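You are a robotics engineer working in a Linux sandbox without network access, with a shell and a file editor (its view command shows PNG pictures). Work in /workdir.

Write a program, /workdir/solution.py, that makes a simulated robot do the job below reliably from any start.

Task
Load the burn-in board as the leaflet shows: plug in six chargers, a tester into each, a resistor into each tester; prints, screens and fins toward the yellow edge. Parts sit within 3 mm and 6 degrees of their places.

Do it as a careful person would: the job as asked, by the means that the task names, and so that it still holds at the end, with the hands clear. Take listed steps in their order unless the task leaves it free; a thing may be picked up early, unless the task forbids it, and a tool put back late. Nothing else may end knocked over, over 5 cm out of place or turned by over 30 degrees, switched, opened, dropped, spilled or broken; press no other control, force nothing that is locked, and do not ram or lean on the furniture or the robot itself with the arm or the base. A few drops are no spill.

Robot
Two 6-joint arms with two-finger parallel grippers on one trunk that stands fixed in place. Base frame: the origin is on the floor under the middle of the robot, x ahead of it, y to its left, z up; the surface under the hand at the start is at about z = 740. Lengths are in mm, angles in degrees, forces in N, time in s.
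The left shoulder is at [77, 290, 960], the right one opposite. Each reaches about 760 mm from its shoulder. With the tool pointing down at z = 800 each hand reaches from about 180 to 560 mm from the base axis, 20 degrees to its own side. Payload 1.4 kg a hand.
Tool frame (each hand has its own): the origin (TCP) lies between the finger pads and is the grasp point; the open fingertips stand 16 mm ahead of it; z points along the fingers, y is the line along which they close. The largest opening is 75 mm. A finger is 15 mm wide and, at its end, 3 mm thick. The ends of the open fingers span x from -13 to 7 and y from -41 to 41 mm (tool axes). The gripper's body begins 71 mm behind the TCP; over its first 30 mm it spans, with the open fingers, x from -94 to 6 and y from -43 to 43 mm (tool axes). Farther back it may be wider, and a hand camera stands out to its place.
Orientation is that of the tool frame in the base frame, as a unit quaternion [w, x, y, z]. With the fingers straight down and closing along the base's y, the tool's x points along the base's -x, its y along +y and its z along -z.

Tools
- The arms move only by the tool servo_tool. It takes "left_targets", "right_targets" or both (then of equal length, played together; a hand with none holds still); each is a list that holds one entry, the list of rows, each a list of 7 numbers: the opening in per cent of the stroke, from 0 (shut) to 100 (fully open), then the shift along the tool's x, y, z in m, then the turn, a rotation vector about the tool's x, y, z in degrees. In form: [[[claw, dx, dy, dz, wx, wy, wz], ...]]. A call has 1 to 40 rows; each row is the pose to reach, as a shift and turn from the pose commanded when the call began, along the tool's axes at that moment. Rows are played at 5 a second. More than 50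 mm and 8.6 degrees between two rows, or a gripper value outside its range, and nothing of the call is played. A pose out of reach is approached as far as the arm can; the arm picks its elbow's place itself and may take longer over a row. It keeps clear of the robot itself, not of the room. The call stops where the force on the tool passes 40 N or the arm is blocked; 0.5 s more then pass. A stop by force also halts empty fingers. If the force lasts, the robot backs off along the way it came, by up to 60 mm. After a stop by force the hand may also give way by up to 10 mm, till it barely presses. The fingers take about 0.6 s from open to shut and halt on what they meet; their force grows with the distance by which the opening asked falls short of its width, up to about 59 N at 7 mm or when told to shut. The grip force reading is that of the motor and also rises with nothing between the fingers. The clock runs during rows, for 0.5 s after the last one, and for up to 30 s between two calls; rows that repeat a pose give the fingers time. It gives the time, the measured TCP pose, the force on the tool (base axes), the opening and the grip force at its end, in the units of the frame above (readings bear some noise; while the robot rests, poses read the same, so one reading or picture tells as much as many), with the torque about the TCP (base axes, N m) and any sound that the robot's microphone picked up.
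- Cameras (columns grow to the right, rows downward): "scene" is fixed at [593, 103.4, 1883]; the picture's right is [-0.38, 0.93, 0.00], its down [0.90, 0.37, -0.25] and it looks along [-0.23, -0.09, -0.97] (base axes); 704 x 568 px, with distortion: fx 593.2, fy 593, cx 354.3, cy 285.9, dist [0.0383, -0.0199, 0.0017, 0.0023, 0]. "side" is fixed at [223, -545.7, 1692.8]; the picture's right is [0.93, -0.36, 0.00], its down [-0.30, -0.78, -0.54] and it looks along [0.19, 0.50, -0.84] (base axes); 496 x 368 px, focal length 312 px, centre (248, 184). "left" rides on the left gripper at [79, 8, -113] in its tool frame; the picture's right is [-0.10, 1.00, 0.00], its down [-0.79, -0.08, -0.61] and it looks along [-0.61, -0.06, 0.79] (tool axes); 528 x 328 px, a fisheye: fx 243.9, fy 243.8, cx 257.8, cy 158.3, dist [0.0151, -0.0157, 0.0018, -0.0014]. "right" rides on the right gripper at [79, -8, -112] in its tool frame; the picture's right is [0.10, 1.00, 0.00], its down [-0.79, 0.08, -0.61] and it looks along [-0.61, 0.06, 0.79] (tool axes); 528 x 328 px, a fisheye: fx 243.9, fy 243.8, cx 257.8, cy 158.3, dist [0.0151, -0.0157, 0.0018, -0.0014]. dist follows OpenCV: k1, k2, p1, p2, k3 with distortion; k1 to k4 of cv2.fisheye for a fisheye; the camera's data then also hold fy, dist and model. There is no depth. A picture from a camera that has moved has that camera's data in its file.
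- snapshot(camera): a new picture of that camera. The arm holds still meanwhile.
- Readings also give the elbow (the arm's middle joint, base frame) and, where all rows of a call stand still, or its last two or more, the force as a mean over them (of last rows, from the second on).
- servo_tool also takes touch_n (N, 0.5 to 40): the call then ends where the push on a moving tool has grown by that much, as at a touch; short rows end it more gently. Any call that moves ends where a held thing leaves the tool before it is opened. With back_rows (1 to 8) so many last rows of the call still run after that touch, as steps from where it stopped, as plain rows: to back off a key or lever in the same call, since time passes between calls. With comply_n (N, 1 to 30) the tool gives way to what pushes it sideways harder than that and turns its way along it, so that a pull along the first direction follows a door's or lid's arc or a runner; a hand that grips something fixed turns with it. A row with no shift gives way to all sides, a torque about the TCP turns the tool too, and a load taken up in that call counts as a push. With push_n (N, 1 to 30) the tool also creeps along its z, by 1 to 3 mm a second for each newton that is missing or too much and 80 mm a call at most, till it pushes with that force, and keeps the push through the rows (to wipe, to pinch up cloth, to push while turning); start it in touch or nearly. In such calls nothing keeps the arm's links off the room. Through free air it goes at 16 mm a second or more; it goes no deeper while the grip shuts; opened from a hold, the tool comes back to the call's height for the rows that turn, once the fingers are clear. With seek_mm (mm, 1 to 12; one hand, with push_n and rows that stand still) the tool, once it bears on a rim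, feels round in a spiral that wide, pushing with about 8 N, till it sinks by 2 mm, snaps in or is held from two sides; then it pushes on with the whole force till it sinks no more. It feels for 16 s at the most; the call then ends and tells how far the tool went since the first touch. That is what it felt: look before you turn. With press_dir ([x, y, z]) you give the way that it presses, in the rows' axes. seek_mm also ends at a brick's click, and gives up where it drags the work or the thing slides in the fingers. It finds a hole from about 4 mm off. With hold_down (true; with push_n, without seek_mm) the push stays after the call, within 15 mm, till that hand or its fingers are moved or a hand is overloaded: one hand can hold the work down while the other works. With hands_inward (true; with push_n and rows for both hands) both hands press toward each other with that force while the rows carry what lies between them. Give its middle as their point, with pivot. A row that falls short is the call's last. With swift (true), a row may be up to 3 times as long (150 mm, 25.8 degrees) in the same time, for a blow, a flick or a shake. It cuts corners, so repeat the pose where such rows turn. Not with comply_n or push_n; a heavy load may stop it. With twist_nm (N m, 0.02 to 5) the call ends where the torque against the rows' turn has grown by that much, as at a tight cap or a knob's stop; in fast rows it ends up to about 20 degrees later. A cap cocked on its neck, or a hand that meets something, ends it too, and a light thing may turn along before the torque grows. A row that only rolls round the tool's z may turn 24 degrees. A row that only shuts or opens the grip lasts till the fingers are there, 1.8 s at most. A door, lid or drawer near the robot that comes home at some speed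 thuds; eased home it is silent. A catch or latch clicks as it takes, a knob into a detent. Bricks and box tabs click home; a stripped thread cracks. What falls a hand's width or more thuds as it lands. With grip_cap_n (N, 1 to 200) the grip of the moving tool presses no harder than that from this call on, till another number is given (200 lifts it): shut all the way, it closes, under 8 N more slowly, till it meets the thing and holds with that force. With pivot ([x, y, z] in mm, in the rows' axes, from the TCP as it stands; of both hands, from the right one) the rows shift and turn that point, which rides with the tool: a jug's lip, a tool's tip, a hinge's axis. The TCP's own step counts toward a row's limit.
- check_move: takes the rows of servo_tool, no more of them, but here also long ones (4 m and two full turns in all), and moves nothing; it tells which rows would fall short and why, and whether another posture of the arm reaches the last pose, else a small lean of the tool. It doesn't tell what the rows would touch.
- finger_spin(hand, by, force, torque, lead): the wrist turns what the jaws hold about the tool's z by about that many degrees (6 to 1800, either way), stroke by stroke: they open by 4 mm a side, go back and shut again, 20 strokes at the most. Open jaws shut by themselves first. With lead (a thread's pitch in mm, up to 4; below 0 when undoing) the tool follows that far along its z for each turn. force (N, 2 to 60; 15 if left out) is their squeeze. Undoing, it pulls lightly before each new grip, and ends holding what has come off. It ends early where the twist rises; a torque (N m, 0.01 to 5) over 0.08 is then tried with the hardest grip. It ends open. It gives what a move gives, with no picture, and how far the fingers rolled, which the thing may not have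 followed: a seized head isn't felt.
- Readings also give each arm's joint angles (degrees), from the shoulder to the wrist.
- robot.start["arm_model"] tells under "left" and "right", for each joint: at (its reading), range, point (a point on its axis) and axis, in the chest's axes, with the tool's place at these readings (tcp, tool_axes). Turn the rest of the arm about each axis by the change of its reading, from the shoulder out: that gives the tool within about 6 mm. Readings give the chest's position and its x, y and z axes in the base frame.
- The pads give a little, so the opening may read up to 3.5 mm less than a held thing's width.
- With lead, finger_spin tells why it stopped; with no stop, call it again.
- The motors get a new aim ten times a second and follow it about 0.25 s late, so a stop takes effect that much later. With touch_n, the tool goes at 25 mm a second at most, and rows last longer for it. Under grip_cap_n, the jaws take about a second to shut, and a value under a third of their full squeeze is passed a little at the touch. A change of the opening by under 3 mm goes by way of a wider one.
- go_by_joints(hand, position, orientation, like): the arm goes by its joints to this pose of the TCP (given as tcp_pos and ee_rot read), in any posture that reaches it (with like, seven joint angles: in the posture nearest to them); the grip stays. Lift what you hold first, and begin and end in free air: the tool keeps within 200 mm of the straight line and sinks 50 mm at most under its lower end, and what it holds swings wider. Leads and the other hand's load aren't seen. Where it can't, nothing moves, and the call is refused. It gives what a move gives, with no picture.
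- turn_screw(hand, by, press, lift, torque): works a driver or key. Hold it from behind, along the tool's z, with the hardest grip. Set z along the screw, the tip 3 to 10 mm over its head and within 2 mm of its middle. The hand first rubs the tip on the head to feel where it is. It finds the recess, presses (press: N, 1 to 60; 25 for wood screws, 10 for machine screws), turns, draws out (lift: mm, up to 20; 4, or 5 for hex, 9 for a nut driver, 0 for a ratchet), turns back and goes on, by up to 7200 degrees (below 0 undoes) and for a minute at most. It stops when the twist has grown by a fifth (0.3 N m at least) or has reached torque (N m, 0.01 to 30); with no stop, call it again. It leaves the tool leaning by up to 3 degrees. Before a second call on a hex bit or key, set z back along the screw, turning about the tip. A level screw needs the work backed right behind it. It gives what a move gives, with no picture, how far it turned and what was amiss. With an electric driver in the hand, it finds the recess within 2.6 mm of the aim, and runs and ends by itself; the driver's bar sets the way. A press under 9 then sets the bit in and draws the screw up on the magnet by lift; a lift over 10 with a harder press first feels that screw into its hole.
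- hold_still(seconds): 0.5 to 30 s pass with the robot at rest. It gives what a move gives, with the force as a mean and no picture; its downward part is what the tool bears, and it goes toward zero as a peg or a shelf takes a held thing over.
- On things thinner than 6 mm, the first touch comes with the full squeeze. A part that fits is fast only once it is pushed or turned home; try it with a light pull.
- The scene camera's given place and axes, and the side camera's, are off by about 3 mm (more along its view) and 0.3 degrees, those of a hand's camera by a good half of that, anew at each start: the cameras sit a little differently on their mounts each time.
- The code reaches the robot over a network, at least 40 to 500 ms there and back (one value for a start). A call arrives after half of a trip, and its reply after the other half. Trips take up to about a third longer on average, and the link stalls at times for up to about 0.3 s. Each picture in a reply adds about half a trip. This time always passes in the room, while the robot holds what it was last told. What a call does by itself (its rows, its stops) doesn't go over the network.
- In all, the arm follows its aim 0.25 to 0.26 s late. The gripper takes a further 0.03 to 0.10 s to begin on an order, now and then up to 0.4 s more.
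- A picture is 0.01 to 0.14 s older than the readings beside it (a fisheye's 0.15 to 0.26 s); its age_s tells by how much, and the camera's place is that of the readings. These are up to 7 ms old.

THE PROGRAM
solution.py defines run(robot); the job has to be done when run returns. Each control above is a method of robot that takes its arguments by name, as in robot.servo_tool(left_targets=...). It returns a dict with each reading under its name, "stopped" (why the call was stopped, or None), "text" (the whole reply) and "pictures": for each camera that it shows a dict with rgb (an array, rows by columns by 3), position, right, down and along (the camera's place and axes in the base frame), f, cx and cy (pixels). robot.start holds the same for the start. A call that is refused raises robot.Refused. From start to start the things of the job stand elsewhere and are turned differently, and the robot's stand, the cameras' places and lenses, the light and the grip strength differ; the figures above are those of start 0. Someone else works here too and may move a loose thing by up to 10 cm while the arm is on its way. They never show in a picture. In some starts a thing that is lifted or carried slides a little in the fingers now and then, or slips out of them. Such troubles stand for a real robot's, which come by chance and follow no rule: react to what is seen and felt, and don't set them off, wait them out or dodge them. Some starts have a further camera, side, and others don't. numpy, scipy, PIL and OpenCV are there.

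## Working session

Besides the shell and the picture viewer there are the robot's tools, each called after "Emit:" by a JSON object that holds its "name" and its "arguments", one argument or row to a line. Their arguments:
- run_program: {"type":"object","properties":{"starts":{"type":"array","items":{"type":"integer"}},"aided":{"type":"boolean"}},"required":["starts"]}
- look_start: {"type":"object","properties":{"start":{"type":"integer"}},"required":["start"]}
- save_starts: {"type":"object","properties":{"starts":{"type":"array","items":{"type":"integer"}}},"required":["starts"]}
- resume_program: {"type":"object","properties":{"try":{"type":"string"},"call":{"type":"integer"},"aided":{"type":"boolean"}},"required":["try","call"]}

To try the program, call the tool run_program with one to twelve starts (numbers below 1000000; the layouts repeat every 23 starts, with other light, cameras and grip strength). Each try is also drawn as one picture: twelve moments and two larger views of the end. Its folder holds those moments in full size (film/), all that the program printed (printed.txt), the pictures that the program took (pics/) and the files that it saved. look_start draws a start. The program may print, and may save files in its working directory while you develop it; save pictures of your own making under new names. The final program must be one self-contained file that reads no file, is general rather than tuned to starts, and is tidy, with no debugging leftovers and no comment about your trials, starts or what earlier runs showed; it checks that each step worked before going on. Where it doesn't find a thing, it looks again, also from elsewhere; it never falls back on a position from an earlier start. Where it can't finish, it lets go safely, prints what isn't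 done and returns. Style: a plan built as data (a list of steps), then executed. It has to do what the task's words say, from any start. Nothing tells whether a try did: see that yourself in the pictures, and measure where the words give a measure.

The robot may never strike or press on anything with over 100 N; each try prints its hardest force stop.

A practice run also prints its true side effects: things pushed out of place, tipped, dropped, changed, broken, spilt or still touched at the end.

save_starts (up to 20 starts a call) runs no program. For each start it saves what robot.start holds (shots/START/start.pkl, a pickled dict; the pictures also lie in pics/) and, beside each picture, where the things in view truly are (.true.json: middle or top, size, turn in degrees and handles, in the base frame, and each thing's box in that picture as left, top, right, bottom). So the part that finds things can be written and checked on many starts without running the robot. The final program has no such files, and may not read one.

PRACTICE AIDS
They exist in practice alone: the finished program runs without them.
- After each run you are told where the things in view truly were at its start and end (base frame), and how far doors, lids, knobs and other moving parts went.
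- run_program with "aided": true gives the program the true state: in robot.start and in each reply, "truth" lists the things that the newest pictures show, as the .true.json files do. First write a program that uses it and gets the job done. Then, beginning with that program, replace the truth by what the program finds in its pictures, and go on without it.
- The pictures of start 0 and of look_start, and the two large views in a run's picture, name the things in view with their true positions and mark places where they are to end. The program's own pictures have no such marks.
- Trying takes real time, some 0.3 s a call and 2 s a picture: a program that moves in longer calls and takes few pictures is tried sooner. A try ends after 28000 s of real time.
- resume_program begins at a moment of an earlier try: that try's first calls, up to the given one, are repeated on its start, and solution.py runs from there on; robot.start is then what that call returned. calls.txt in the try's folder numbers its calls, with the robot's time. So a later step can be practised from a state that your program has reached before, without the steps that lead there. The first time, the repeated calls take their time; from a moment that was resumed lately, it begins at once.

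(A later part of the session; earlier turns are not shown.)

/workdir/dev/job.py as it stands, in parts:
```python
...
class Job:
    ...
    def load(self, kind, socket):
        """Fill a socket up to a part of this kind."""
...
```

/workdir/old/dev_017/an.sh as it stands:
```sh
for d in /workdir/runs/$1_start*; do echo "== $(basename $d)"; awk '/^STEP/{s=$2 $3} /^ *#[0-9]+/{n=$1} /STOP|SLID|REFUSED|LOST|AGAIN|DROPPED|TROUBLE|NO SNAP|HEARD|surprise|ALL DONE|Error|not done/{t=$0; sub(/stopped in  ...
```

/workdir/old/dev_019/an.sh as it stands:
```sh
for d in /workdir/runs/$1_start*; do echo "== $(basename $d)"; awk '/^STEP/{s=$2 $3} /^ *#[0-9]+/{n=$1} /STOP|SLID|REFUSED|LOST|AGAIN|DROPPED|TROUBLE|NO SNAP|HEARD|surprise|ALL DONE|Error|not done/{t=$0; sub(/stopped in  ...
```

```bash
cd /workdir && cat dev/vis.py
```

```text
# ---------------------------------------------------------------- shapes

TABLE_Z, TABLE_RGB = 740.0, np.array([62.0, 90.0, 72.0])
EDGE = np.dtype([('point', float, 3), ('tangent', float, 3), ('faces', float, (2, 3)), ('smooth', bool),
                 ('weight', float), ('channels', float, 3),
                 ('item', int), ('sides', float, (2, 3)), ('step', float, 3), ('vote', float)])


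def edge(point, tangent, face, other_face, smooth=False, weight=1.0, channels=(1, 1, 1)):
    """A point on the edge between two faces; a smooth edge shows only where it bounds the shape."""
    return point, unit(tangent), (face, other_face), smooth, weight, channels, 0, 0, 0, 0


class Bounded:
    def __init__(self, corners):
        self.corners = np.asarray(corners, float)
        self.half = np.ptp(self.corners, axis=0) / 2
        self.centre = self.corners.min(0) + self.half
        self.radius = norm(self.corners - self.centre, axis=1).max()

    def passed_by(self, origin, rays):
        """Which rays come near enough to hit."""
        to = self.centre - origin
        gap = to @ to - self.radius ** 2
        return np.flatnonzero(rays @ to > (np.sqrt(gap) if gap > 0 else -np.inf))


class Solid(Bounded):
    """A convex piece with the edges that are looked for. It may have another colour when it lies in the light."""

    def __init__(self, corners, rgb, edges=(), lit=None):
        super().__init__(corners)
        self.planes = np.unique(ConvexHull(self.corners).equations.round(6), axis=0)
        self.rgb, self.lit, self.edges = rgb, lit or rgb, edges


class Shape(Bounded):
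    """A rigid thing made of solids. A shape with its pose is called an item."""

    def __init__(self, *solids):
        super().__init__(np.vstack([solid.corners for solid in solids]))
        self.solids, self.edges = solids, np.array([e for solid in solids for e in solid.edges], EDGE)


def prism(x, y, z0, z1, sx, sy, rgb, r=0.0, step=2.0, lit=None, **marks):
    """An upright prism over a rectangle with corners of radius r; a thin one is a print."""
    arc = np.linspace(0, 90, 4) if r else np.zeros(1)
    ring = np.array([[x + a * (sx / 2 - r) + r * np.cos(t), y + b * (sy / 2 - r) + r * np.sin(t), 0]
                     for k, (a, b) in enumerate([(1, 1), (-1, 1), (-1, -1), (1, -1)]) for t in np.radians(90 * k + arc)])
    side = np.roll(ring, -1, 0) - ring
    out, edges = unit(np.cross(side, Z)), []
    for i, p in enumerate(ring):
        lines = [(p + z1 * Z, side[i], Z, False)]
        if z1 - z0 > 0.5:
            lines += [(p + z0 * Z, side[i], -Z, False), (p + z0 * Z, (z1 - z0) * Z, out[i - 1], r > 0)]
        for start, way, face, smooth in lines:
            if norm(way) > 0.9 and (sx > 0.5 or start[0] < x):
                n = max(1, int(norm(way) / step + 0.45))
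                edges += [edge(start + way * (k + 0.5) / n, way, out[i], face, smooth, **marks) for k in range(n)]
    return Solid(np.vstack([ring + z0 * Z, ring + z1 * Z]), rgb, edges, lit)


def moved(T, items):
    return [(shape, T @ local) for shape, local in items]


def gaps(points, items):
    """How far each point is from the boxes around the items; inside one, below zero."""
    gap = np.full(points.shape[:-1], np.inf)
    for shape, T in items:
        outside = abs((points - T[:3, 3]) @ T[:3, :3] - shape.centre) - shape.half
        gap = np.minimum(gap, norm(outside.clip(0), axis=-1) + outside.max(-1).clip(None, 0))
    return gap


def clearance(points, items):
    return gaps(points, items).min()


# ---------------------------------------------------------------- pictures

GAMMA = 1.7


class Picture:
    """A camera's picture, with the colour cast taken out by the green mat. Its items are posed in the camera's frame."""

    def __init__(self, data):
        u, _, vt = np.linalg.svd(np.array([data['right'], data['down'], data['along']], float).T)
        self.pose = pose(data['position'], u @ vt)
        self.lens = np.array([[data['f'], 0, data['cx']], [0, data.get('fy', data['f']), data['cy']], [0, 0, 1]], float)
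        self.distortion, self.fisheye = np.array(data.get('dist', np.zeros(5)), float), data.get('model') == 'fisheye'
        rgb = np.asarray(data['rgb'], np.float32)
        mat = rgb[(rgb[..., 1] > 1.22 * rgb[..., 0]) & (rgb[..., 1] > 1.07 * rgb[..., 2]) & (rgb[..., 1] > 55)]
        self.rgb = np.ascontiguousarray(rgb * (TABLE_RGB / np.median(mat, 0) if len(mat) > 2000 else 1), np.float32)
        self.linear, self.size = (self.rgb / 255) ** GAMMA, rgb.shape[1::-1]
        TRACE('picture', self, data)

    def project(self, P):
        k, xy = self.distortion, P[..., :2]
        if self.fisheye:
            t = np.arctan2(norm(xy, axis=-1, keepdims=True), P[..., 2:])
            xy = unit(xy) * t * np.polyval([*k[3::-1], 1], t * t)
        else:
            xy = xy / P[..., 2:]
            r2, p = (xy ** 2).sum(-1, keepdims=True), k[[3, 2]]
            xy = xy * (np.polyval([k[4], k[1], k[0], 1], r2) + 2 * xy @ p[:, None]) + r2 * p
        return xy @ self.lens[:2, :2] + self.lens[:2, 2]

    def rays(self, uv):
        undistort = (cv2.fisheye if self.fisheye else cv2).undistortPoints
        xy = undistort(np.asarray(uv, float).reshape(-1, 1, 2), self.lens, self.distortion).reshape(-1, 2)
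        return unit(np.c_[xy, np.ones(len(xy))])

    def grid(self, step):
        return np.stack(np.meshgrid(*[np.arange(1, n, step) for n in self.size]), -1)

    def shows(self, P):
        uv = self.project(P)
        return (uv > 3).all(-1) & (uv + 4 < self.size).all(-1) & (unit(P)[..., 2] > 0.54)

    def normals(self, P, tangents):
        """For points on lines: their pixels, the lines' normals there, and the pixels for a mm along the lines."""
        uv = self.project(P)
        along = (self.project(P + 0.1 * tangents) - uv) * 10
        return uv, unit(along)[:, ::-1] * [1, -1], norm(along, axis=1)

    def gradient(self, P, normals):
        """Pixels that points move along their normals for each mm in the camera's axes."""
        uv = self.project(P)
        return np.stack([((self.project(P + 0.01 * axis) - uv) * normals).sum(1) * 100 for axis in (X, Y, Z)], 1)

    def lies(self, T):
        return abs(self.pose[2] @ T[:, 2]) < 0.75

    def cast(self, items, rays):
        """Follow rays from the camera among items: the depth, the colour and the item that each one meets."""
        depth, rgb, who = np.full(len(rays), np.inf), np.tile(TABLE_RGB, (len(rays), 1)), np.full(len(rays), -1)
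        for k, (shape, T) in enumerate(items):
            origin, local, sky = -T[:3, 3] @ T[:3, :3], rays @ T[:3, :3], self.pose[2, :3] @ T[:3, :3]
            some = shape.passed_by(origin, local)
            local = local[some]
            for solid in shape.solids if len(some) else ():
                few = solid.passed_by(origin, local)
                if len(few):
                    faces, ids = solid.planes[:, :3], some[few]
                    slope = local[few] @ faces.T + 1e-12
                    t = -(faces @ origin + solid.planes[:, 3]) / slope
                    entry = np.where(slope < 0, t, -np.inf)
                    near = entry.max(1)
                    hit = (near > 0) & (near < np.where(slope > 0, t, np.inf).min(1)) & (near < depth[ids])
                    light = 0.72 + 0.28 * faces[entry[hit].argmax(1)] @ sky
                    depth[ids[hit]], who[ids[hit]] = near[hit], k
                    rgb[ids[hit]] = np.outer(light, solid.lit if self.lies(T) else solid.rgb)
        return depth, rgb, who


def sample(image, uv):
    flat = uv.reshape(len(uv), -1, 2).astype(np.float32)
    return cv2.remap(image, flat, None, cv2.INTER_LINEAR, borderMode=cv2.BORDER_REPLICATE).reshape(*uv.shape[:-1], -1)


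def blurred(image, radius):
    return cv2.GaussianBlur(image.astype(np.float32), (0, 0), radius)


def hues(rgb):
    """Brightness and two colour differences, all as logarithms."""
    r, g, b = np.moveaxis(np.log(np.asarray(rgb, np.float32) + 25), -1, 0)
    return np.stack([(r + g + b) / 3, 2.5 * (r - g), r + g - 2 * b], -1)


def mismatch(seen, want):
    """How far hues are from the expected ones, from 0 to 1; a vivid colour is given more room, since gloss pales it."""
    vivid = (want[..., 1:] ** 2).sum(-1, keepdims=True)
    return np.minimum(((seen - want) ** 2 / (1 + vivid * [4, 1.5, 1.5])).sum(-1) / 0.35, 1)


# ---------------------------------------------------------------- fitting shapes to pictures

@dataclass
class Fit:
    x: np.ndarray       # the parameters found
    cov: np.ndarray
    good: np.ndarray    # for each item: the edge points that were met
    count: np.ndarray   # and those that should show

    @property
    def share(self):
        return self.good.sum() / max(self.count.sum(), 20)

    @property
    def worth(self):
        return 2 * self.good.sum() - self.count.sum()


def edge_points(edges, poses):
    """Where edges lie, and how they run, given the pose of each item."""
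    T = np.asarray(poses)[edges['item']]
    point, tangent = [np.einsum('nij,nj->ni', T[:, :3, :3], edges[field]) for field in ('point', 'tangent')]
    return point + T[:, :3, 3], tangent


def visible_edges(pic, items, wanted):
    """The edges of the wanted items that should show, with the colours on their sides. Earlier items only hide."""
    found = []
    for k in wanted:
        shape, T = items[k]
        a, b = np.einsum('nfc,nc->fn', shape.edges['faces'], -T[:3, 3] @ T[:3, :3] - shape.edges['point']) > 0
        edges = shape.edges[np.where(shape.edges['smooth'], a != b, a | b) & pic.shows(apply(T, shape.edges['point']))]
        edges['item'] = k
        found.append(edges)
    edges = np.concatenate(found)
    if not len(edges):
        return edges
    P, tangents = edge_points(edges, [T for _, T in items])
    uv, normals, scale = pic.normals(P, tangents)
    probes = uv[:, None] + normals[:, None] * np.array([-1.6, -0.25, 0.25, 1.6])[:, None]
    depth, rgb, who = pic.cast(items, pic.rays(probes))
    depth, rgb, who = depth.reshape(-1, 4), rgb.reshape(-1, 4, 3), who.reshape(-1, 4)
    distance, own = norm(P, axis=1)[:, None], who == edges['item'][:, None]
    seen = (own & (abs(depth - distance) < 0.015 * distance))[:, 1:3].any(1)
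    seen &= (own | (depth > distance - 12)).all(1) & ~np.isin(who, range(wanted[0])).any(1)
    contrast = norm(rgb[:, 2] - rgb[:, 1], axis=1)
    cluttered = norm(rgb[:, [0, 3]] - rgb[:, [1, 2]], axis=2).max(1) > 0.3 * contrast
    telling = (who[:, 1:3] >= 0).all(1) & (norm(hues(rgb[:, 2]) - hues(rgb[:, 1]), axis=1) > 0.45)
    edges['weight'] *= np.where(cluttered, 0.3, 1) * np.minimum(scale, 1) ** 0.5
    edges['sides'], edges['vote'] = rgb[:, 1:3], np.where(telling, 1, 0.25)
    step, grey = (rgb[:, 2] - rgb[:, 1]) * edges['channels'], unit(rgb[:, 2] + rgb[:, 1])
    shadowed = np.array([pic.lies(T) for _, T in items])[edges['item']]    # there, brightness tells less than hue
    edges['step'] = unit(step - grey * (0.8 * shadowed * (step * grey).sum(1))[:, None])
    return edges[seen & (contrast > 30)]


def match_edges(pic, edges, uv, normals, reach):
    """Look along each normal for the step between the expected colours: its offset and its strength."""
    t = np.arange(-reach - 2, reach + 2.01, 0.5)
    line, along = uv[:, None] + normals[:, None] * t[:, None], (normals[:, ::-1] * [0.7, -0.7])[:, None]
    profile = sum(sample(pic.linear, line + k * along) for k in (-1, 0, 1)) / 3
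    shown, step = 255 * profile ** (1 / GAMMA), edges['step']
    value = np.einsum('ntc,nc->nt', profile, step)
    rise = value[:, 5:-1] + value[:, 4:-2] - value[:, 2:-4] - value[:, 1:-5] + 0.5 * (value[:, 6:] - value[:, :-6])
    left, mid, right = rise[:, :-2], rise[:, 1:-1], rise[:, 2:]
    height = np.einsum('ntc,nc->nt', shown[:, 7:-1] - shown[:, 1:-7], step)
    seen, want = hues(shown), hues(edges['sides'])
    off = (((seen[:, :-8] - want[:, :1]) ** 2 + (seen[:, 8:] - want[:, 1:]) ** 2) * [0.7, 1, 1]).sum(2)
    worth = np.clip(height / 45, 0, None) ** 0.5 * np.exp(-off / 1.2) * (mid >= left) * (mid > right) * (height > 7)
    best = (worth * np.exp(-0.5 * (t[4:-4] / reach) ** 2)).argmax(1)
    i = np.arange(len(uv)), best
    shift = 0.25 * (left[i] - right[i]) / np.minimum(left[i] - 2 * mid[i] + right[i], -1e-9)
    return t[4:-4][best] + np.clip(shift, -0.5, 0.5), np.minimum(height[i] / 45, 1) * (worth[i] > 0.08)


def fit_edges(pic, items, wanted, place, spread, reaches, start=0):
    """Fit parameters, with a prior of the given spread or covariance about zero, so that edges meet the picture's.

    place(x) gives for each wanted item its pose and that pose's own twist per parameter.
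    """
    x, prior = np.zeros(len(spread)) + start, inv(np.diag(spread) ** 2 if np.ndim(spread) == 1 else spread)
    shapes, poses, slopes = [s for s, _ in items], np.array([T for _, T in items]), np.zeros((len(items), 6, len(x)))
    poses[wanted], slopes[wanted] = zip(*place(x))
    for reach in reaches:
        edges = visible_edges(pic, list(zip(shapes, poses)), wanted)
        if len(edges) < 10:
            return Fit(x, inv(prior), *np.zeros((2, len(wanted))))
        for turn in range(6):
            P, tangents = edge_points(edges, poses)
            if turn % 3 == 0:
                uv, normals, _ = pic.normals(P, tangents)
                offset, strength = match_edges(pic, edges, uv, normals, reach)
            miss = offset + ((uv - pic.project(P)) * normals).sum(1)
            shift = np.einsum('ni,nij->nj', pic.gradient(P, normals), poses[edges['item'], :3, :3])
            J = np.einsum('ni,nij->nj', np.c_[shift, np.radians(np.cross(edges['point'], shift))], slopes[edges['item']])
            scale = reach * (0.45 if turn < 2 else 0.25)
            weighted = J.T * (edges['weight'] * strength / (0.3 + 0.7 * scale)) ** 2 / (1 + (miss / scale) ** 2)
            cov = inv(weighted @ J + prior)
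            change = cov @ (weighted @ miss - prior @ x)
            x, miss = x + change, miss - J @ change
            poses[wanted], slopes[wanted] = zip(*place(x))
    votes = edges['vote'] * (edges['item'] == np.array(wanted)[:, None])
    TRACE('edges', P, miss, strength)
    return Fit(x, cov, votes @ ((strength > 0) & (abs(miss) < 0.8)), votes.sum(1))


def fit_item(pic, items, k, frame, local, spread, reaches):
    """Fit one item, posed in a frame, by a twist in that frame: the fit and the new pose."""
    fit = fit_edges(pic, items, [k], lambda x: [(frame @ twist(x) @ local, adjoint(inv(local)))], spread, reaches)
    return fit, twist(fit.x) @ local


def best_twist(pic, frame, points, cost, spread, prior):
    """A random search for the twist of points, given in a frame, whose pixels cost least in an ever sharper picture."""
    rng = np.random.default_rng(0)
    guesses = np.vstack([np.zeros(6), rng.normal(size=(1600, 6)) * spread])
    for blur in np.geomspace(4, 0.9, 9):
        uv = pic.project(apply(frame, points @ rot(-guesses[:, 3:]) + guesses[:, None, :3]))
        elite = guesses[np.argsort(cost(uv, blur).mean(1) + prior * ((guesses / spread) ** 2).sum(1))[:20]]
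        a, b, c = rng.integers(20, size=(3, 400))
        guesses = np.vstack([elite, elite[a // 2] + 0.5 * (elite[b] - elite[c]) + 0.015 * spread * rng.normal(size=(400, 6))])
    return twist(elite[0])


def fit_colours(pic, items, wanted, frame, spread):
    """The twist of the wanted items, in the given frame, by which their colours best meet the picture's."""
    grid = pic.grid(3)
    rays = pic.rays(grid)
    free = (pic.cast(items[:wanted[0]], rays)[2] < 0) & (rays[:, 2] > 0.52)
    free = cv2.resize(free.reshape(grid.shape[:2]).astype(np.float32), pic.size)
    free[[0, -1]] = free[:, [0, -1]] = 0
    depth, rgb, who = pic.cast([items[k] for k in wanted], rays)
    on = np.flatnonzero((who >= 0) & (rays[:, 2] > 0.52))
    if len(on) < 60:
        return np.eye(4)
    colour = np.unique(rgb[on].round(-1), axis=0, return_inverse=True)[1].ravel()
    chance = np.bincount(colour)[colour] ** -0.5
    on = np.random.default_rng(0).choice(on, 350, p=chance / chance.sum())
    want, seen = hues(rgb[on]), hues(pic.rgb)

    def cost(uv, blur):
        got = sample(np.dstack([blurred(seen, blur), free]), uv)
        gap, shown = got[..., :3] - want, got[..., 3]
        gap[..., 0] -= np.clip((gap[..., 0] * shown).mean(1, keepdims=True), -0.3, 0.3)
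        return shown * (np.minimum((gap ** 2).sum(2), 0.5) - 0.22)

    return best_twist(pic, frame, apply(inv(frame), rays[on] * depth[on, None]), cost, spread, 0.001)


class Skin:
    """The look of an item's surface in one picture, by which it is found again in others."""

    def __init__(self, pic, items, k):
        grid = pic.grid(2)
        rays = pic.rays(grid)
        depth, _, who = pic.cast(items, rays)
        on = np.flatnonzero(cv2.erode((who == k).reshape(grid.shape[:2]).astype(np.uint8), np.ones((3, 3))))
        on = np.random.default_rng(0).permutation(on)[:500]
        self.points = apply(inv(items[k][1]), rays[on] * depth[on, None])
        self.hues, self.uv = hues(pic.rgb), grid.reshape(-1, 2)[on]

    def find(self, pic, frame, local, spread):
        seen = hues(pic.rgb)

        def cost(uv, blur):
            gap = sample(blurred(seen, blur), uv) - sample(blurred(self.hues, blur), self.uv)
            gap -= gap.mean(1, keepdims=True).clip(-0.3, 0.3)
            return np.minimum(gap ** 2 @ [0.4, 1, 1], 0.3)

        return best_twist(pic, frame, apply(local, self.points), cost, spread, 0.0002) @ local if len(self.uv) else local


CELL = 4.0
TABLE_X, TABLE_Y = np.arange(220, 860, CELL), np.arange(-680, 680, CELL)


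def from_above(pic, xs, ys, height):
    """A level grid of points, in the camera's frame."""
    return apply(inv(pic.pose), np.stack(np.meshgrid(xs, ys, TABLE_Z + height, indexing='ij'), -1)[:, :, 0])


def find_on_table(pic, items):
    """Where on the table a group of items stands, and how badly it matches there, from 0 to 1."""
    table = from_above(pic, TABLE_X, TABLE_Y, 35)
    seen, shown = hues(sample(pic.rgb, pic.project(table))), pic.shows(table)
    n = int(items[0][0].radius / CELL) + 6
    patch, costs = CELL * np.arange(-n, n + 1), {}
    x, y, yaw = TABLE_X.mean(), 0, 0
    for turns in (range(-72, 73, 6), range(-4, 5)):
        found, rays = [], unit(from_above(pic, x + patch, y + patch, 35)).reshape(-1, 3)
        for turn in turns:
            _, rgb, who = pic.cast(moved(inv(pic.pose) @ pose([x, y, TABLE_Z], rot((yaw + turn) * Z)), items), rays)
            near = cv2.dilate((who >= 0).reshape(len(patch), -1).astype(np.uint8), np.ones((5, 5), np.uint8))
            rgb = (rgb / 8).round().reshape(*near.shape, 3) * 8
            total = weight = 0
            for colour in map(tuple, np.unique(rgb[near > 0], axis=0)):
                if colour not in costs:
                    costs[colour] = np.where(shown, mismatch(seen, hues(colour)), 0.8).astype(np.float32)
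                kernel = (near * (rgb == colour).all(2)).astype(np.float32)
                total = total + cv2.filter2D(costs[colour], -1, kernel) / kernel.sum() ** 0.5
                weight += kernel.sum() ** 0.5
            i, j = np.unravel_index(total.argmin(), total.shape)
            found.append((total[i, j] / weight, TABLE_X[i], TABLE_Y[j], yaw + turn))
        cost, x, y, yaw = min(found)
    return pose([x, y, TABLE_Z], rot(yaw * Z)), cost


class Overview:
    """The table as a fixed camera shows it, cell by cell, and how odd each cell looks, given the items on the table."""

    def __init__(self, pic, items):
        table = from_above(pic, TABLE_X, TABLE_Y, 20)
        self.points, self.shown = apply(pic.pose, table), pic.shows(table)
        self.seen = hues(sample(cv2.blur(pic.rgb, (3, 3)), pic.project(table)))
        self.want = hues(pic.cast(moved(inv(pic.pose), items), unit(table).reshape(-1, 3))[1]).reshape(table.shape)
        self.odd = np.min([mismatch(self.seen, np.roll(self.want, by, (0, 1))) for by in product((-1, 0, 1), repeat=2)], 0)

    def clutter(self, pic, rays):
        """Which rays of another camera end on what is odd here, such as the leaflet, or off the table."""
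        rays, origin = rays @ pic.pose[:3, :3].T, pic.pose[:3, 3] - self.points[0, 0]
        cells = (origin + rays * origin[2] / np.maximum(-rays[:, 2:], 0.01)) / CELL
        odd = cv2.dilate(cv2.medianBlur(self.odd.astype(np.float32), 5), np.ones((7, 7)))
        odd[[0, -1]] = odd[:, [0, -1]] = 1
        return sample(odd, cells[:, 1::-1])[:, 0] > 0.5

    def new_spots(self, first, near):
        """Spots about as large as a part that have become odd since the first overview: the plainest and nearest first."""
        same = cv2.erode((abs(self.want - first.want).max(2) < 0.02).astype(np.uint8), np.ones((5, 5)))
        odd = np.where(same, 3 * mismatch(self.seen, first.seen), self.odd)
        odd, spots = np.clip(3 * odd - 0.5, 0, 1) * self.shown, []
        score = (blurred(odd, 3) - 1.5 * blurred(odd, 14)) / (1 + (norm((self.points - near)[..., :2], axis=2) / 150) ** 2)
        TRACE('odd', odd)
        while len(spots) < 3 and score.max() > 0.03:
            spots.append(self.points.reshape(-1, 3)[score.argmax()])
            TRACE('spot', spots[-1].round(), score.max().round(2))
            score[norm(self.points - spots[-1], axis=2) < 60] = 0
        return spots


class PoseSearch:
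    """Finds the pose in which a loose shape best explains what some pictures show around a spot, beyond their items."""

    TURNS = Rotation.create_group('O').as_matrix()    # those that take a box's faces to each other
    STAGES = [(5, 20, 12), (3, 60, 6)]                # the size and number of random steps, and the poses kept after them

    def __init__(self, views, first, shape, middle, spot):
        self.views, self.shape, self.middle, self.rng, self.windows = views, shape, middle, np.random.default_rng(0), []
        self.points = spot + np.array(list(product(range(-33, 34, 3), range(-33, 34, 3), range(-14, 75, 3))))
        self.body = shape.edges['point'][shape.edges['point'][:, 2] >= 0][::3]
        self.others = [item for item in moved(views[0][0].pose, views[0][1][1:]) if clearance(self.points, [item]) < 20]
        self.evidence = np.where(gaps(self.points, self.others) > shape.half.min() - 3, 0, -np.inf)
        for pic, items in views:
            centre = apply(inv(pic.pose), spot + 15 * Z)
            step = 2.2 * pic.lens[0, 0] / norm(centre)
            corner = pic.project(centre) - 36 * step
            uv = corner + step * np.stack(np.meshgrid(range(73), range(73)), -1)
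            rays, seen = pic.rays(uv), hues(sample(cv2.blur(pic.rgb, (3, 3)), uv)).reshape(-1, 3)
            depth, rgb, who = pic.cast(items, rays)
            odd = mismatch(seen, hues(rgb)) * pic.shows(rays) * ((who >= 0) | ~first.clutter(pic, rays))
            self.windows.append((pic, rays, seen, np.where(pic.shows(rays), depth + 4, 0), odd))
            cells = (pic.project(apply(inv(pic.pose), self.points)) - corner) / step
            self.evidence += np.log(0.05 + sample(blurred(odd.reshape(73, 73), shape.radius / 7), cells)[:, 0])

    def gain(self, T):
        """The area, in square mm per picture, that is better explained with the shape at this pose."""
        total = 0
        for pic, rays, seen, behind, odd in self.windows:
            depth, rgb, _ = pic.cast([(self.shape, inv(pic.pose) @ T)], rays)
            shown = depth < behind
            total += (odd[shown] - mismatch(seen[shown], hues(rgb[shown]))).sum() * 2.2 ** 2 / len(self.windows)
        gap = min(apply(T, self.shape.corners)[:, 2].min() - TABLE_Z, clearance(apply(T, self.body), self.others))
        return total - 3 * min(gap + 2, 0) ** 2

    def about_middle(self, T, change):
        return T @ pose(self.middle) @ change @ pose(-self.middle)

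    def climb(self, T, size, tries):
        best = self.gain(T)
        for step in np.geomspace(size, size / 3, tries):
            other = self.about_middle(T, twist(self.rng.normal(size=6) * np.repeat([step, 3 * step], 3)))
            best, T = max((best, T), (self.gain(other), other), key=lambda found: found[0])
        return T

    def sharpen(self, T):
        """Fit the edges in one picture after the other; also tell the share of them that was met."""
        frame, cov, shares = T @ pose(self.middle), np.diag(np.repeat([4, 10], 3)) ** 2, []
        local = pose(-self.middle)
        for pic, items in self.views * 2:
            fit, local = fit_item(pic, [items[0], (self.shape, T), *items[1:]], 1, inv(pic.pose) @ frame, local, cov, (4, 2))
            cov = fit.cov + np.diag(np.repeat([1, 1.5], 3)) ** 2
            shares.append(fit.share)
        return frame @ local, np.mean(shares[len(self.views):])

    def around(self, centre):
        """The best pose near a point, its gain, and the share of its edges that show."""
        poses = [pose(centre, rot(yaw * Z) @ R) @ pose(-self.middle) for yaw in (0, 30, 60) for R in self.TURNS]
        for stages in (self.STAGES, self.STAGES, [(1, 0, 8)]):
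            for size, tries, kept in stages:
                poses = sorted((self.climb(T, size, tries) for T in poses), key=self.gain)[-kept:]
            found = [(T, self.gain(T), share) for T, share in map(self.sharpen, poses)]
            best = max(found, key=lambda found: found[1] * (1 + found[2]))
            poses = [self.about_middle(best[0], pose(R=R)) for R in self.TURNS]
        return best

    def run(self):
        """The pose, or None if the shape isn't there."""
        least, found = 0.4, None
        for _ in range(3):
            centre = self.points[self.evidence.argmax()]
            self.evidence[norm(self.points - centre, axis=1) < 22] = -np.inf
            T, gain, share = self.around(centre)
            TRACE('around', T, gain, share)
            if gain > 50 and share > least:
                least, found = share, T
            if least > 0.5:
                break
        return found
```

```bash
cd /workdir && ls runs | tail -30; cat dev/an.sh dev/ev.sh dev/su.py; df -h /workdir | tail -1; nproc
```

```text
017_start15
017_start16
017_start17
017_start18
017_start19
017_start21
017_start22
017_start4
017_start8
017_start9
018_start1
018_start4
019_start0
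019_start12
019_start16
019_start18
019_start22
019_start3
019_start6
019_start9
021_start15
021_start8
022_start200
022_start201
022_start202
022_start203
022_start204
022_start205
022_start206
022_start207
for d in /workdir/runs/$1_start*; do echo "== $(basename $d)"; awk '/^STEP/{s=$2 $3} /^ *#[0-9]+/{n=$1} /STOP|REFUSED|AGAIN|TROUBLE|NO SNAP|HEARD|surprise|ALL DONE|Error|not done|SEARCHED|can be brought|does not take/{t=$0; sub(/^#[0-9]+ /,"",t); sub(/stopped in row/,"",t); sub(/; the commanded.*/,"",t); sub(/ *$/,"",t); gsub(/  +/," ",t); printf "%s%s %s | ", (s!=ls?"\n  " s " ":""), n, substr(t,1,70); ls=s}' $d/printed.txt | cut -c1-${2:-420}; echo; done
# usage: ev.sh run from to : detailed log between call numbers
awk -v a=$2 -v b=$3 '/^ *#[0-9]+/{n=substr($1,2)+0} n>=a && n<=b' /workdir/runs/$1/printed.txt | grep -vE "^ +(#[0-9]+ look)|^CHECK|^spot|^a |^the |^found" | sed 's/stopped in row//; s/; the commanded.*//; s/  */ /g; s/\[ /[/g; s/\. / /g; s/\.\]/]/g; s/ F \[[^]]*\]//; s/mat None/mat/g; s/TRUE off//' | cut -c1-${4:-130}
import sys,re
# summary of recoveries: su.py run maxlines
def f(v): return '('+','.join('%.1f'%float(x) for x in v.split()).replace('0.','.').replace('-.0','0').replace('.0','')+')'
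for run in sys.argv[2:]:
    print('==',run); n=0; out=[]; c=''; last=None
    for l in open(f'runs/{run}/printed.txt'):
        m=re.match(r' *#(\d+)',l); n=int(m.group(1)) if m else n; l=re.sub(' +',' ',l.strip()); t=None
        st=re.search(r'([FBSHU]) tilt (\d+) yaw (-?\d+) at \[([^\]]*)\]',l); st=st and '%s%s y%s @%s'%(*st.groups()[:3],','.join('%.0f'%float(x) for x in st.group(4).split()))
        if l.startswith('regrasp'): c=l.split()[1]
        elif l.startswith('route') and 'mat' in l:
            m=re.match(r'route (\S+) (\w)\w+ z \[(.*?)\] y \[(.*?)\] .*-> (\w+) (\w+)',l); t=f'{c}/{m[1]} {m[2]} {"xyz"[[abs(float(x)) for x in m[4].split()].index(1)]}>{st or m[5]+m[6]}'
        elif 'TROUBLE' in l: t='!'+' '.join(l.split('[')[0].split()[3:-1]).replace('is not where it was','LOST').replace('has slid too far in the fingers','SLID').replace('has not stayed where it was put','MOVED').replace('has slipped out','DROP').replace('does not show between the fingers','NOSHOW')
        elif 'SEARCHED' in l: t='?'+' '.join(re.findall(r'-?\d+/\d\.\d\d',l))+' '+(st or '')
        elif 'STOP' in l and 'left the tool' not in l: t='STOP'+('F' if 'force' in l else 'B' if 'blocked' in l else l[4:50])
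        elif 'AGAIN' in l or 'can be brought' in l or 'not found' in l: t=l[:14]+(' '+c)*('brought' in l)
        if t and t!=last: out.append(('\n' if 'DROP' in t else '')+f'#{n} {t}')
        last=t or last
    segs=' | '.join(out).split('\n')
    for s in segs: print(s[:int(sys.argv[1])])
/dev/vda        252G   11G   71G  13% /
2
```

```bash
cd /workdir && grep -h -B1 -A3 -E "^#[0-9]+ over" runs/022_start*/printed.txt | grep -vE "look|load" | cut -c1-150 | awk 'NR<=70'; grep -h -c -E "^#[0-9]+ over" runs/022_start*/printed.txt | tr '\n' ' '
```

```text
#80 over [-0.4  0.   3.2  0.5  0.   0. ] F [0.2 0.1 1.5] w 45.3 
#81 laid [-0.8  0.7  1.9  0.7  0.3  0.1] F [-3.2  2.1 12.1] w 45.3 
--
#114 over [-0.7  1.3  2.7  0.2 -0.3 -0.1] F [-0.6 -2.2  2.8] w 45.3 
#115 laid [-1.   2.   1.9  0.4  0.   0. ] F [-6.1  5.2 11.7] w 45.3 
--
#144 over [-0.2 -4.   2.3 -1.   0.7  0. ] F [ 2.  -0.1  4.2] w 45.3 
#145 laid [-2.2 -2.2 -0.5 -0.7  0.8  0.4] F [-1.4 -2.8 12.5] w 45.3 
--
right_tcp_
#190 over [-75.1  -9.8 117.3  -0.1   0.5 -15.1] F [ 0.9  0.5 -0.3] w 45.3 
STOP , approached as far as the arm can: row 1 (row 1: the arm would meet the robot's body; short by 28.0 mm and 5.0 degrees)
right_tcp
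#193 laid [-75.2  -9.7 117.2  -0.1   0.5 -15.1] F [0.3 0.2 1.3] w 45.3 
--
#1085 over [-0.2  0.6  2.4 -0.2  0.  -0.3] F [4.9 5.5 5.7] w 22.9 
#1086 laid [-0.5  0.2  1.7 -0.4  0.2 -0.3] F [-6.1 -4.4 11.1] w 22.9 
--
#70 over [-1.1  0.8  1.9  0.4  0.3 -0.1] F [0.1 2.2 3.4] w 45.3 
#71 laid [-1.2  0.9  2.   0.3  0.3 -0.1] F [-3.7  3.7 11.2] w 45.3 
STOP stopped in row 2 (left hand): the force on the tool passed its limit at 40 N (the readings are from after the stop); the commanded pose is now th
--
#682 over [-1.6  2.2  1.9  0.4  0.4 -0.1] F [-2.7  3.4  5.1] w 22.9 
#683 laid [-1.7  1.5  1.8  0.3  0.4 -0.1] F [-3.3  2.6 11.2] w 22.9 
--
#1144 over [-3.   0.2  5.3 -0.4 -0.1  0.4] F [-2.  -2.5  8.2] w 28.9 
#1145 laid [-2.8 -0.2  5.3 -0.9 -0.2  0.4] F [-6.2 -6.6 13.7] w 28.9 
  #1149 loose 0.42/65 B tilt 6 yaw 121 at [326.1   2.4 742.4] TRUE off [ 5. -3. -5.] tilt 90/84
regrasp 5.78 [0. 0.]
--
#1183 over [-3.1  1.2  2.2  0.   0.8 -0. ] F [-1.6 -0.4  4. ] w 28.9 
#1184 laid [-3.4  2.5  1.  -1.   2.2  0.6] F [-3.7  1.9 10.2] w 28.9 
  #1187 loose 0.58/62 H tilt 11 yaw -120 at [315.6  -1.1 766.2] TRUE off [-6. -3.  1.] tilt 170/169
--
#146 over [-2.8  1.   0.7  0.3  0.5  0.1] F [-0.8 -0.6  3. ] w 45.1 
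#147 laid [-2.5  0.5  0.7  0.2  0.5  0.1] F [-6.   0.9 13. ] w 45.1 
--
#216 over [ 1.5 -0.4  1.7 -0.1 -0.3  0.1] F [ 9.1  7.2 -3.3] w 45.1 
#217 laid [ 0.2  0.3 -0.2 -0.2  0.   0.3] F [-5.2 -5.9 10.9] w 45.1 
--
#951 over [ 2.7  3.5 26.2  0.4 -0.1 -0.2] F [-3.5 -4.8 23.2] w 12.9 
#952 laid [ 2.6  4.3 26.7 -0.1  0.7 -0.1] F [-3.1 -4.8 22.3] w 12.9 
STOP stopped in row 2 (right hand): the force on the tool passed its limit at 40 N (the readings are from after the stop); the commanded pose is now t
--
#293 over [-1.8  1.8 -0.5  0.4  0.3  0.1] F [-0.9  3.7  3.7] w 45.4 
#294 laid [-2.6  1.1 -1.1  0.2  0.2 -0.1] F [-3.8  7.6 11.1] w 45.4 
  #297 loose 0.88/37 B tilt 2 yaw 60 at [326.9  12.3 752.7] TRUE off [-7.  2. -0.] tilt 90/88
--
#319 over [ 0.4 -0.5  1.3  0.2  0.1 -0.1] F [-0.5 -0.2  3.6] w 45.4 
#320 laid [ 0.2 -0.   0.5 -0.2  0.7  0.1] F [-2.1  1.7 10.5] w 45.4 
  #323 loose 0.72/51 H tilt 0 yaw -119 at [321.5   2.4 775.1] TRUE off [-9.  3.  1.] tilt 180/180
--
#69 over [-1.4  1.5  2.4  0.2  0.3  0.1] F [ 1.  -0.6  1.6] w 45.4 
#70 laid [-3.   1.2  1.3  0.3  0.6 -0.1] F [-4.1  6.1 11.1] w 45.4 
STOP stopped in row 2 (left hand): the force on the tool passed its limit at 40 N (the readings are from after the stop); the commanded pose is now th
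--
#364 over [-0.9  0.3  2.1  0.2  0.4 -0. ] F [-0.5 -1.2  2.9] w 45.4 
#365 laid [-0.8 -0.1  1.4  0.3  0.7 -0.1] F [-6.7  1.2 15.5] w 45.4 
STOP stopped in row 2 (left hand): the force on the tool passed its limit at 40 N (the readings are from after the stop); the commanded pose is now th
--
#401 over [-3.1 -0.1  2.  -0.4  0.3  0.2] F [ 0.1 -0.6  2.8] w 45.1 
#402 laid [-5.4  1.1  1.3  0.6  1.4  0. ] F [-2.6 -2.1 11.5] w 45.1 
  #406 loose 1.00/52 H tilt 0 yaw 119 at [305.8  -0.3 775.7] TRUE off [-3.  2.  1.] tilt 180/180
--
#586 over [-1.8 -0.4  2.3  0.1  0.3 -0.3] F [-2.1  3.7  5.6] w 45.5 
#587 laid [-1.4 -0.4  2.4  0.2  0.2 -0.4] F [-3.2  4.5 11.7] w 45.5 
STOP stopped in row 2 (left hand): the force on the tool passed its limit at 40 N (the readings are from after the stop); the commanded pose is now th
--
#1982 over [-0.3 -1.3  2.9 -0.3  0.2 -0.1] F [-0.9  0.1  3.2] w 22.9 
#1983 laid [-0.3 -1.9  1.9 -0.5  0.1 -0. ] F [-3.4 -1.9 13.2] w 22.9 
5 4 3 2 3 3 1 3 
```

```bash
cd /workdir && python3 - <<'E'
import json,glob,numpy as np
np.set_printoptions(suppress=True,linewidth=200,precision=0)
for s in range(23):
    f=glob.glob(f'shots/{s}/pics/*scene*.true.json')[0]
    t=json.load(open(f)); t=t['things'] if isinstance(t,dict) else t
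    if s==0: print([x['name'] for x in t]); print(t[0])
    print(s,' '.join('%s(%d,%d,%d)'%(x['name'][:9],*(x.get('centre') or x.get('top'))[:2],x.get('turn',x.get('yaw',0))) for x in t if not x['name'][-1].isdigit()))
E
```

```text
['new charger', 'usb tester', 'load resistor', 'new charger', 'usb tester', 'load resistor', 'new charger', 'usb tester', 'load resistor', 'new charger', 'usb tester', 'load resistor', 'new charger', 'usb tester', 'load resistor', 'new charger']
{'name': 'new charger', 'centre': [476.0, 425.0, 780.0], 'size': [46.0, 26.0, 71.0], 'yaw': -105.0, 'tilt': 0, 'foot_top_z': [745.0, 816.0], 'box': [530, 435, 567, 462]}
0 new charg(476,425,-105) usb teste(507,49,-92) load resi(415,-290,-78) new charg(458,359,-105) usb teste(505,-1,-92) load resi(427,-343,-78) new charg(441,293,-105) usb teste(504,-51,-92) load resi(439,-397,-78) new charg(536,409,-105) usb teste(502,-101,-92) load resi(471,-277,-78) new charg(518,343,-105) usb teste(500,-151,-92) load resi(483,-331,-78) new charg(501,277,-105)
1 new charg(365,359,-51) usb teste(483,20,-98) load resi(467,-324,-119) new charg(408,306,-51) usb teste(476,-29,-98) load resi(440,-372,-119) new charg(450,253,-51) usb teste(469,-79,-98) load resi(413,-420,-119) new charg(413,398,-51) usb teste(462,-128,-98) load resi(518,-353,-119) new charg(456,345,-51) usb teste(455,-178,-98) load resi(491,-401,-119) new charg(498,292,-51)
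2 new charg(488,324,-105) usb teste(481,20,-88) load resi(621,-356,-67) new charg(470,259,-105) usb teste(482,-30,-88) load resi(642,-406,-67) new charg(452,193,-105) usb teste(484,-80,-88) load resi(664,-457,-67) new charg(548,308,-105) usb teste(486,-130,-88) load resi(674,-333,-67) new charg(529,242,-105) usb teste(487,-180,-88) load resi(696,-384,-67) new charg(511,177,-105)
3 new charg(422,371,-88) usb teste(459,78,-82) load resi(637,-309,-105) new charg(424,303,-88) usb teste(466,28,-82) load resi(623,-362,-105) new charg(426,235,-88) usb teste(473,-21,-82) load resi(609,-416,-105) new charg(484,373,-88) usb teste(480,-71,-82) load resi(693,-324,-105) new charg(486,305,-88) usb teste(487,-120,-82) load resi(679,-377,-105) new charg(488,237,-88)
4 new charg(615,374,-127) usb teste(475,86,-96) load resi(401,-313,-95) new charg(574,320,-127) usb teste(469,36,-96) load resi(396,-368,-95) new charg(534,265,-127) usb teste(464,-14,-96) load resi(390,-423,-95) new charg(665,337,-127) usb teste(458,-63,-96) load resi(458,-319,-95) new charg(624,282,-127) usb teste(453,-113,-96) load resi(453,-373,-95) new charg(583,228,-127)
5 new charg(458,341,-101) usb teste(478,51,-99) load resi(532,-350,-57) new charg(445,275,-101) usb teste(470,2,-99) load resi(561,-397,-57) new charg(433,208,-101) usb teste(462,-47,-99) load resi(591,-443,-57) new charg(519,330,-101) usb teste(454,-97,-99) load resi(581,-319,-57) new charg(506,263,-101) usb teste(446,-146,-99) load resi(610,-366,-57) new charg(494,196,-101)
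6 new charg(530,395,-61) usb teste(460,60,-80) load resi(396,-258,-97) new charg(563,336,-61) usb teste(468,11,-80) load resi(389,-312,-97) new charg(596,276,-61) usb teste(477,-39,-80) load resi(381,-367,-97) new charg(584,425,-61) usb teste(486,-88,-80) load resi(453,-265,-97) new charg(617,366,-61) usb teste(494,-137,-80) load resi(446,-320,-97) new charg(650,307,-61)
7 new charg(565,410,-96) usb teste(484,134,-84) load resi(377,-256,-58) new charg(557,343,-96) usb teste(489,84,-84) load resi(407,-303,-58) new charg(550,275,-96) usb teste(495,35,-84) load resi(436,-349,-58) new charg(626,403,-96) usb teste(500,-15,-84) load resi(426,-225,-58) new charg(619,336,-96) usb teste(505,-65,-84) load resi(456,-272,-58) new charg(611,268,-96)
8 new charg(594,452,-113) usb teste(476,168,-85) load resi(426,-321,-86) new charg(568,390,-113) usb teste(481,118,-85) load resi(430,-376,-86) new charg(541,327,-113) usb teste(485,68,-85) load resi(434,-430,-86) new charg(651,428,-113) usb teste(489,19,-85) load resi(484,-317,-86) new charg(625,366,-113) usb teste(493,-31,-85) load resi(487,-371,-86) new charg(598,303,-113)
9 new charg(445,388,-117) usb teste(495,59,-88) load resi(416,-283,-83) new charg(414,328,-117) usb teste(497,9,-88) load resi(423,-337,-83) new charg(383,268,-117) usb teste(498,-41,-88) load resi(430,-392,-83) new charg(500,360,-117) usb teste(500,-91,-88) load resi(474,-276,-83) new charg(469,300,-117) usb teste(501,-141,-88) load resi(481,-330,-83) new charg(438,239,-117)
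10 new charg(582,452,-113) usb teste(462,124,-90) load resi(518,-327,-82) new charg(555,389,-113) usb teste(461,74,-90) load resi(526,-382,-82) new charg(528,327,-113) usb teste(461,24,-90) load resi(534,-436,-82) new charg(639,428,-113) usb teste(461,-26,-90) load resi(576,-319,-82) new charg(612,365,-113) usb teste(461,-76,-90) load resi(583,-373,-82) new charg(585,302,-113)
11 new charg(430,390,-107) usb teste(460,128,-87) load resi(450,-236,-55) new charg(410,325,-107) usb teste(463,78,-87) load resi(482,-281,-55) new charg(389,260,-107) usb teste(466,28,-87) load resi(514,-326,-55) new charg(489,371,-107) usb teste(469,-22,-87) load resi(498,-202,-55) new charg(469,307,-107) usb teste(472,-71,-87) load resi(529,-247,-55) new charg(449,242,-107)
12 new charg(605,412,-87) usb teste(502,170,-100) load resi(473,-286,-115) new charg(608,344,-87) usb teste(493,121,-100) load resi(450,-336,-115) new charg(611,276,-87) usb teste(485,71,-100) load resi(427,-386,-115) new charg(667,415,-87) usb teste(477,22,-100) load resi(526,-310,-115) new charg(670,347,-87) usb teste(468,-27,-100) load resi(503,-360,-115) new charg(673,279,-87)
13 new charg(498,398,-84) usb teste(502,107,-91) load resi(576,-343,-114) new charg(505,330,-84) usb teste(501,57,-91) load resi(554,-393,-114) new charg(512,262,-84) usb teste(501,7,-91) load resi(532,-443,-114) new charg(560,404,-84) usb teste(500,-43,-91) load resi(629,-366,-114) new charg(567,336,-84) usb teste(500,-93,-91) load resi(607,-416,-114) new charg(574,269,-84)
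14 new charg(528,440,-76) usb teste(488,82,-94) load resi(538,-342,-114) new charg(544,374,-76) usb teste(485,32,-94) load resi(516,-392,-114) new charg(561,308,-76) usb teste(481,-18,-94) load resi(493,-442,-114) new charg(588,455,-76) usb teste(477,-67,-94) load resi(591,-366,-114) new charg(605,389,-76) usb teste(473,-117,-94) load resi(569,-416,-114) new charg(621,323,-76)
15 new charg(453,372,-87) usb teste(470,148,-83) load resi(443,-299,-85) new charg(456,304,-87) usb teste(476,99,-83) load resi(447,-354,-85) new charg(460,236,-87) usb teste(481,49,-83) load resi(452,-409,-85) new charg(514,375,-87) usb teste(487,-1,-83) load resi(501,-295,-85) new charg(518,307,-87) usb teste(493,-50,-83) load resi(505,-349,-85) new charg(521,239,-87)
16 new charg(398,365,-62) usb teste(504,124,-92) load resi(368,-335,-69) new charg(430,305,-62) usb teste(502,74,-92) load resi(388,-387,-69) new charg(462,245,-62) usb teste(500,24,-92) load resi(408,-438,-69) new charg(453,394,-62) usb teste(498,-26,-92) load resi(422,-314,-69) new charg(485,334,-62) usb teste(496,-76,-92) load resi(442,-366,-69) new charg(517,274,-62)
17 new charg(493,374,-81) usb teste(500,67,-97) load resi(464,-326,-127) new charg(503,307,-81) usb teste(494,17,-97) load resi(431,-370,-127) new charg(514,240,-81) usb teste(488,-32,-97) load resi(398,-414,-127) new charg(554,384,-81) usb teste(482,-82,-97) load resi(510,-360,-127) new charg(565,316,-81) usb teste(476,-132,-97) load resi(478,-404,-127) new charg(575,249,-81)
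18 new charg(507,365,-74) usb teste(516,42,-91) load resi(490,-283,-104) new charg(526,299,-74) usb teste(515,-8,-91) load resi(477,-337,-104) new charg(544,234,-74) usb teste(515,-58,-91) load resi(463,-390,-104) new charg(566,382,-74) usb teste(514,-108,-91) load resi(547,-298,-104) new charg(585,317,-74) usb teste(513,-158,-91) load resi(533,-351,-104) new charg(604,251,-74)
19 new charg(466,360,-125) usb teste(467,32,-80) load resi(463,-309,-72) new charg(426,304,-125) usb teste(476,-18,-80) load resi(479,-361,-72) new charg(387,249,-125) usb teste(485,-67,-80) load resi(496,-414,-72) new charg(516,324,-125) usb teste(494,-116,-80) load resi(518,-291,-72) new charg(477,269,-125) usb teste(503,-165,-80) load resi(535,-344,-72) new charg(438,213,-125)
20 new charg(440,383,-54) usb teste(554,140,-111) load resi(508,-238,-88) new charg(480,328,-54) usb teste(536,94,-111) load resi(510,-293,-88) new charg(521,273,-54) usb teste(519,47,-111) load resi(511,-348,-88) new charg(490,419,-54) usb teste(501,0,-111) load resi(566,-236,-88) new charg(530,365,-54) usb teste(484,-47,-111) load resi(568,-291,-88) new charg(571,310,-54)
21 new charg(388,409,-75) usb teste(476,105,-92) load resi(507,-369,-58) new charg(406,343,-75) usb teste(474,55,-92) load resi(537,-416,-58) new charg(423,278,-75) usb teste(472,5,-92) load resi(566,-462,-58) new charg(448,425,-75) usb teste(470,-45,-92) load resi(556,-338,-58) new charg(466,359,-75) usb teste(468,-95,-92) load resi(586,-385,-58) new charg(483,293,-75)
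22 new charg(415,371,-125) usb teste(479,74,-93) load resi(620,-299,-125) new charg(375,315,-125) usb teste(477,24,-93) load resi(588,-344,-125) new charg(336,260,-125) usb teste(474,-26,-93) load resi(557,-389,-125) new charg(465,335,-125) usb teste(472,-76,-93) load resi(667,-333,-125) new charg(426,279,-125) usb teste(469,-126,-93) load resi(636,-378,-125) new charg(386,224,-125)
```

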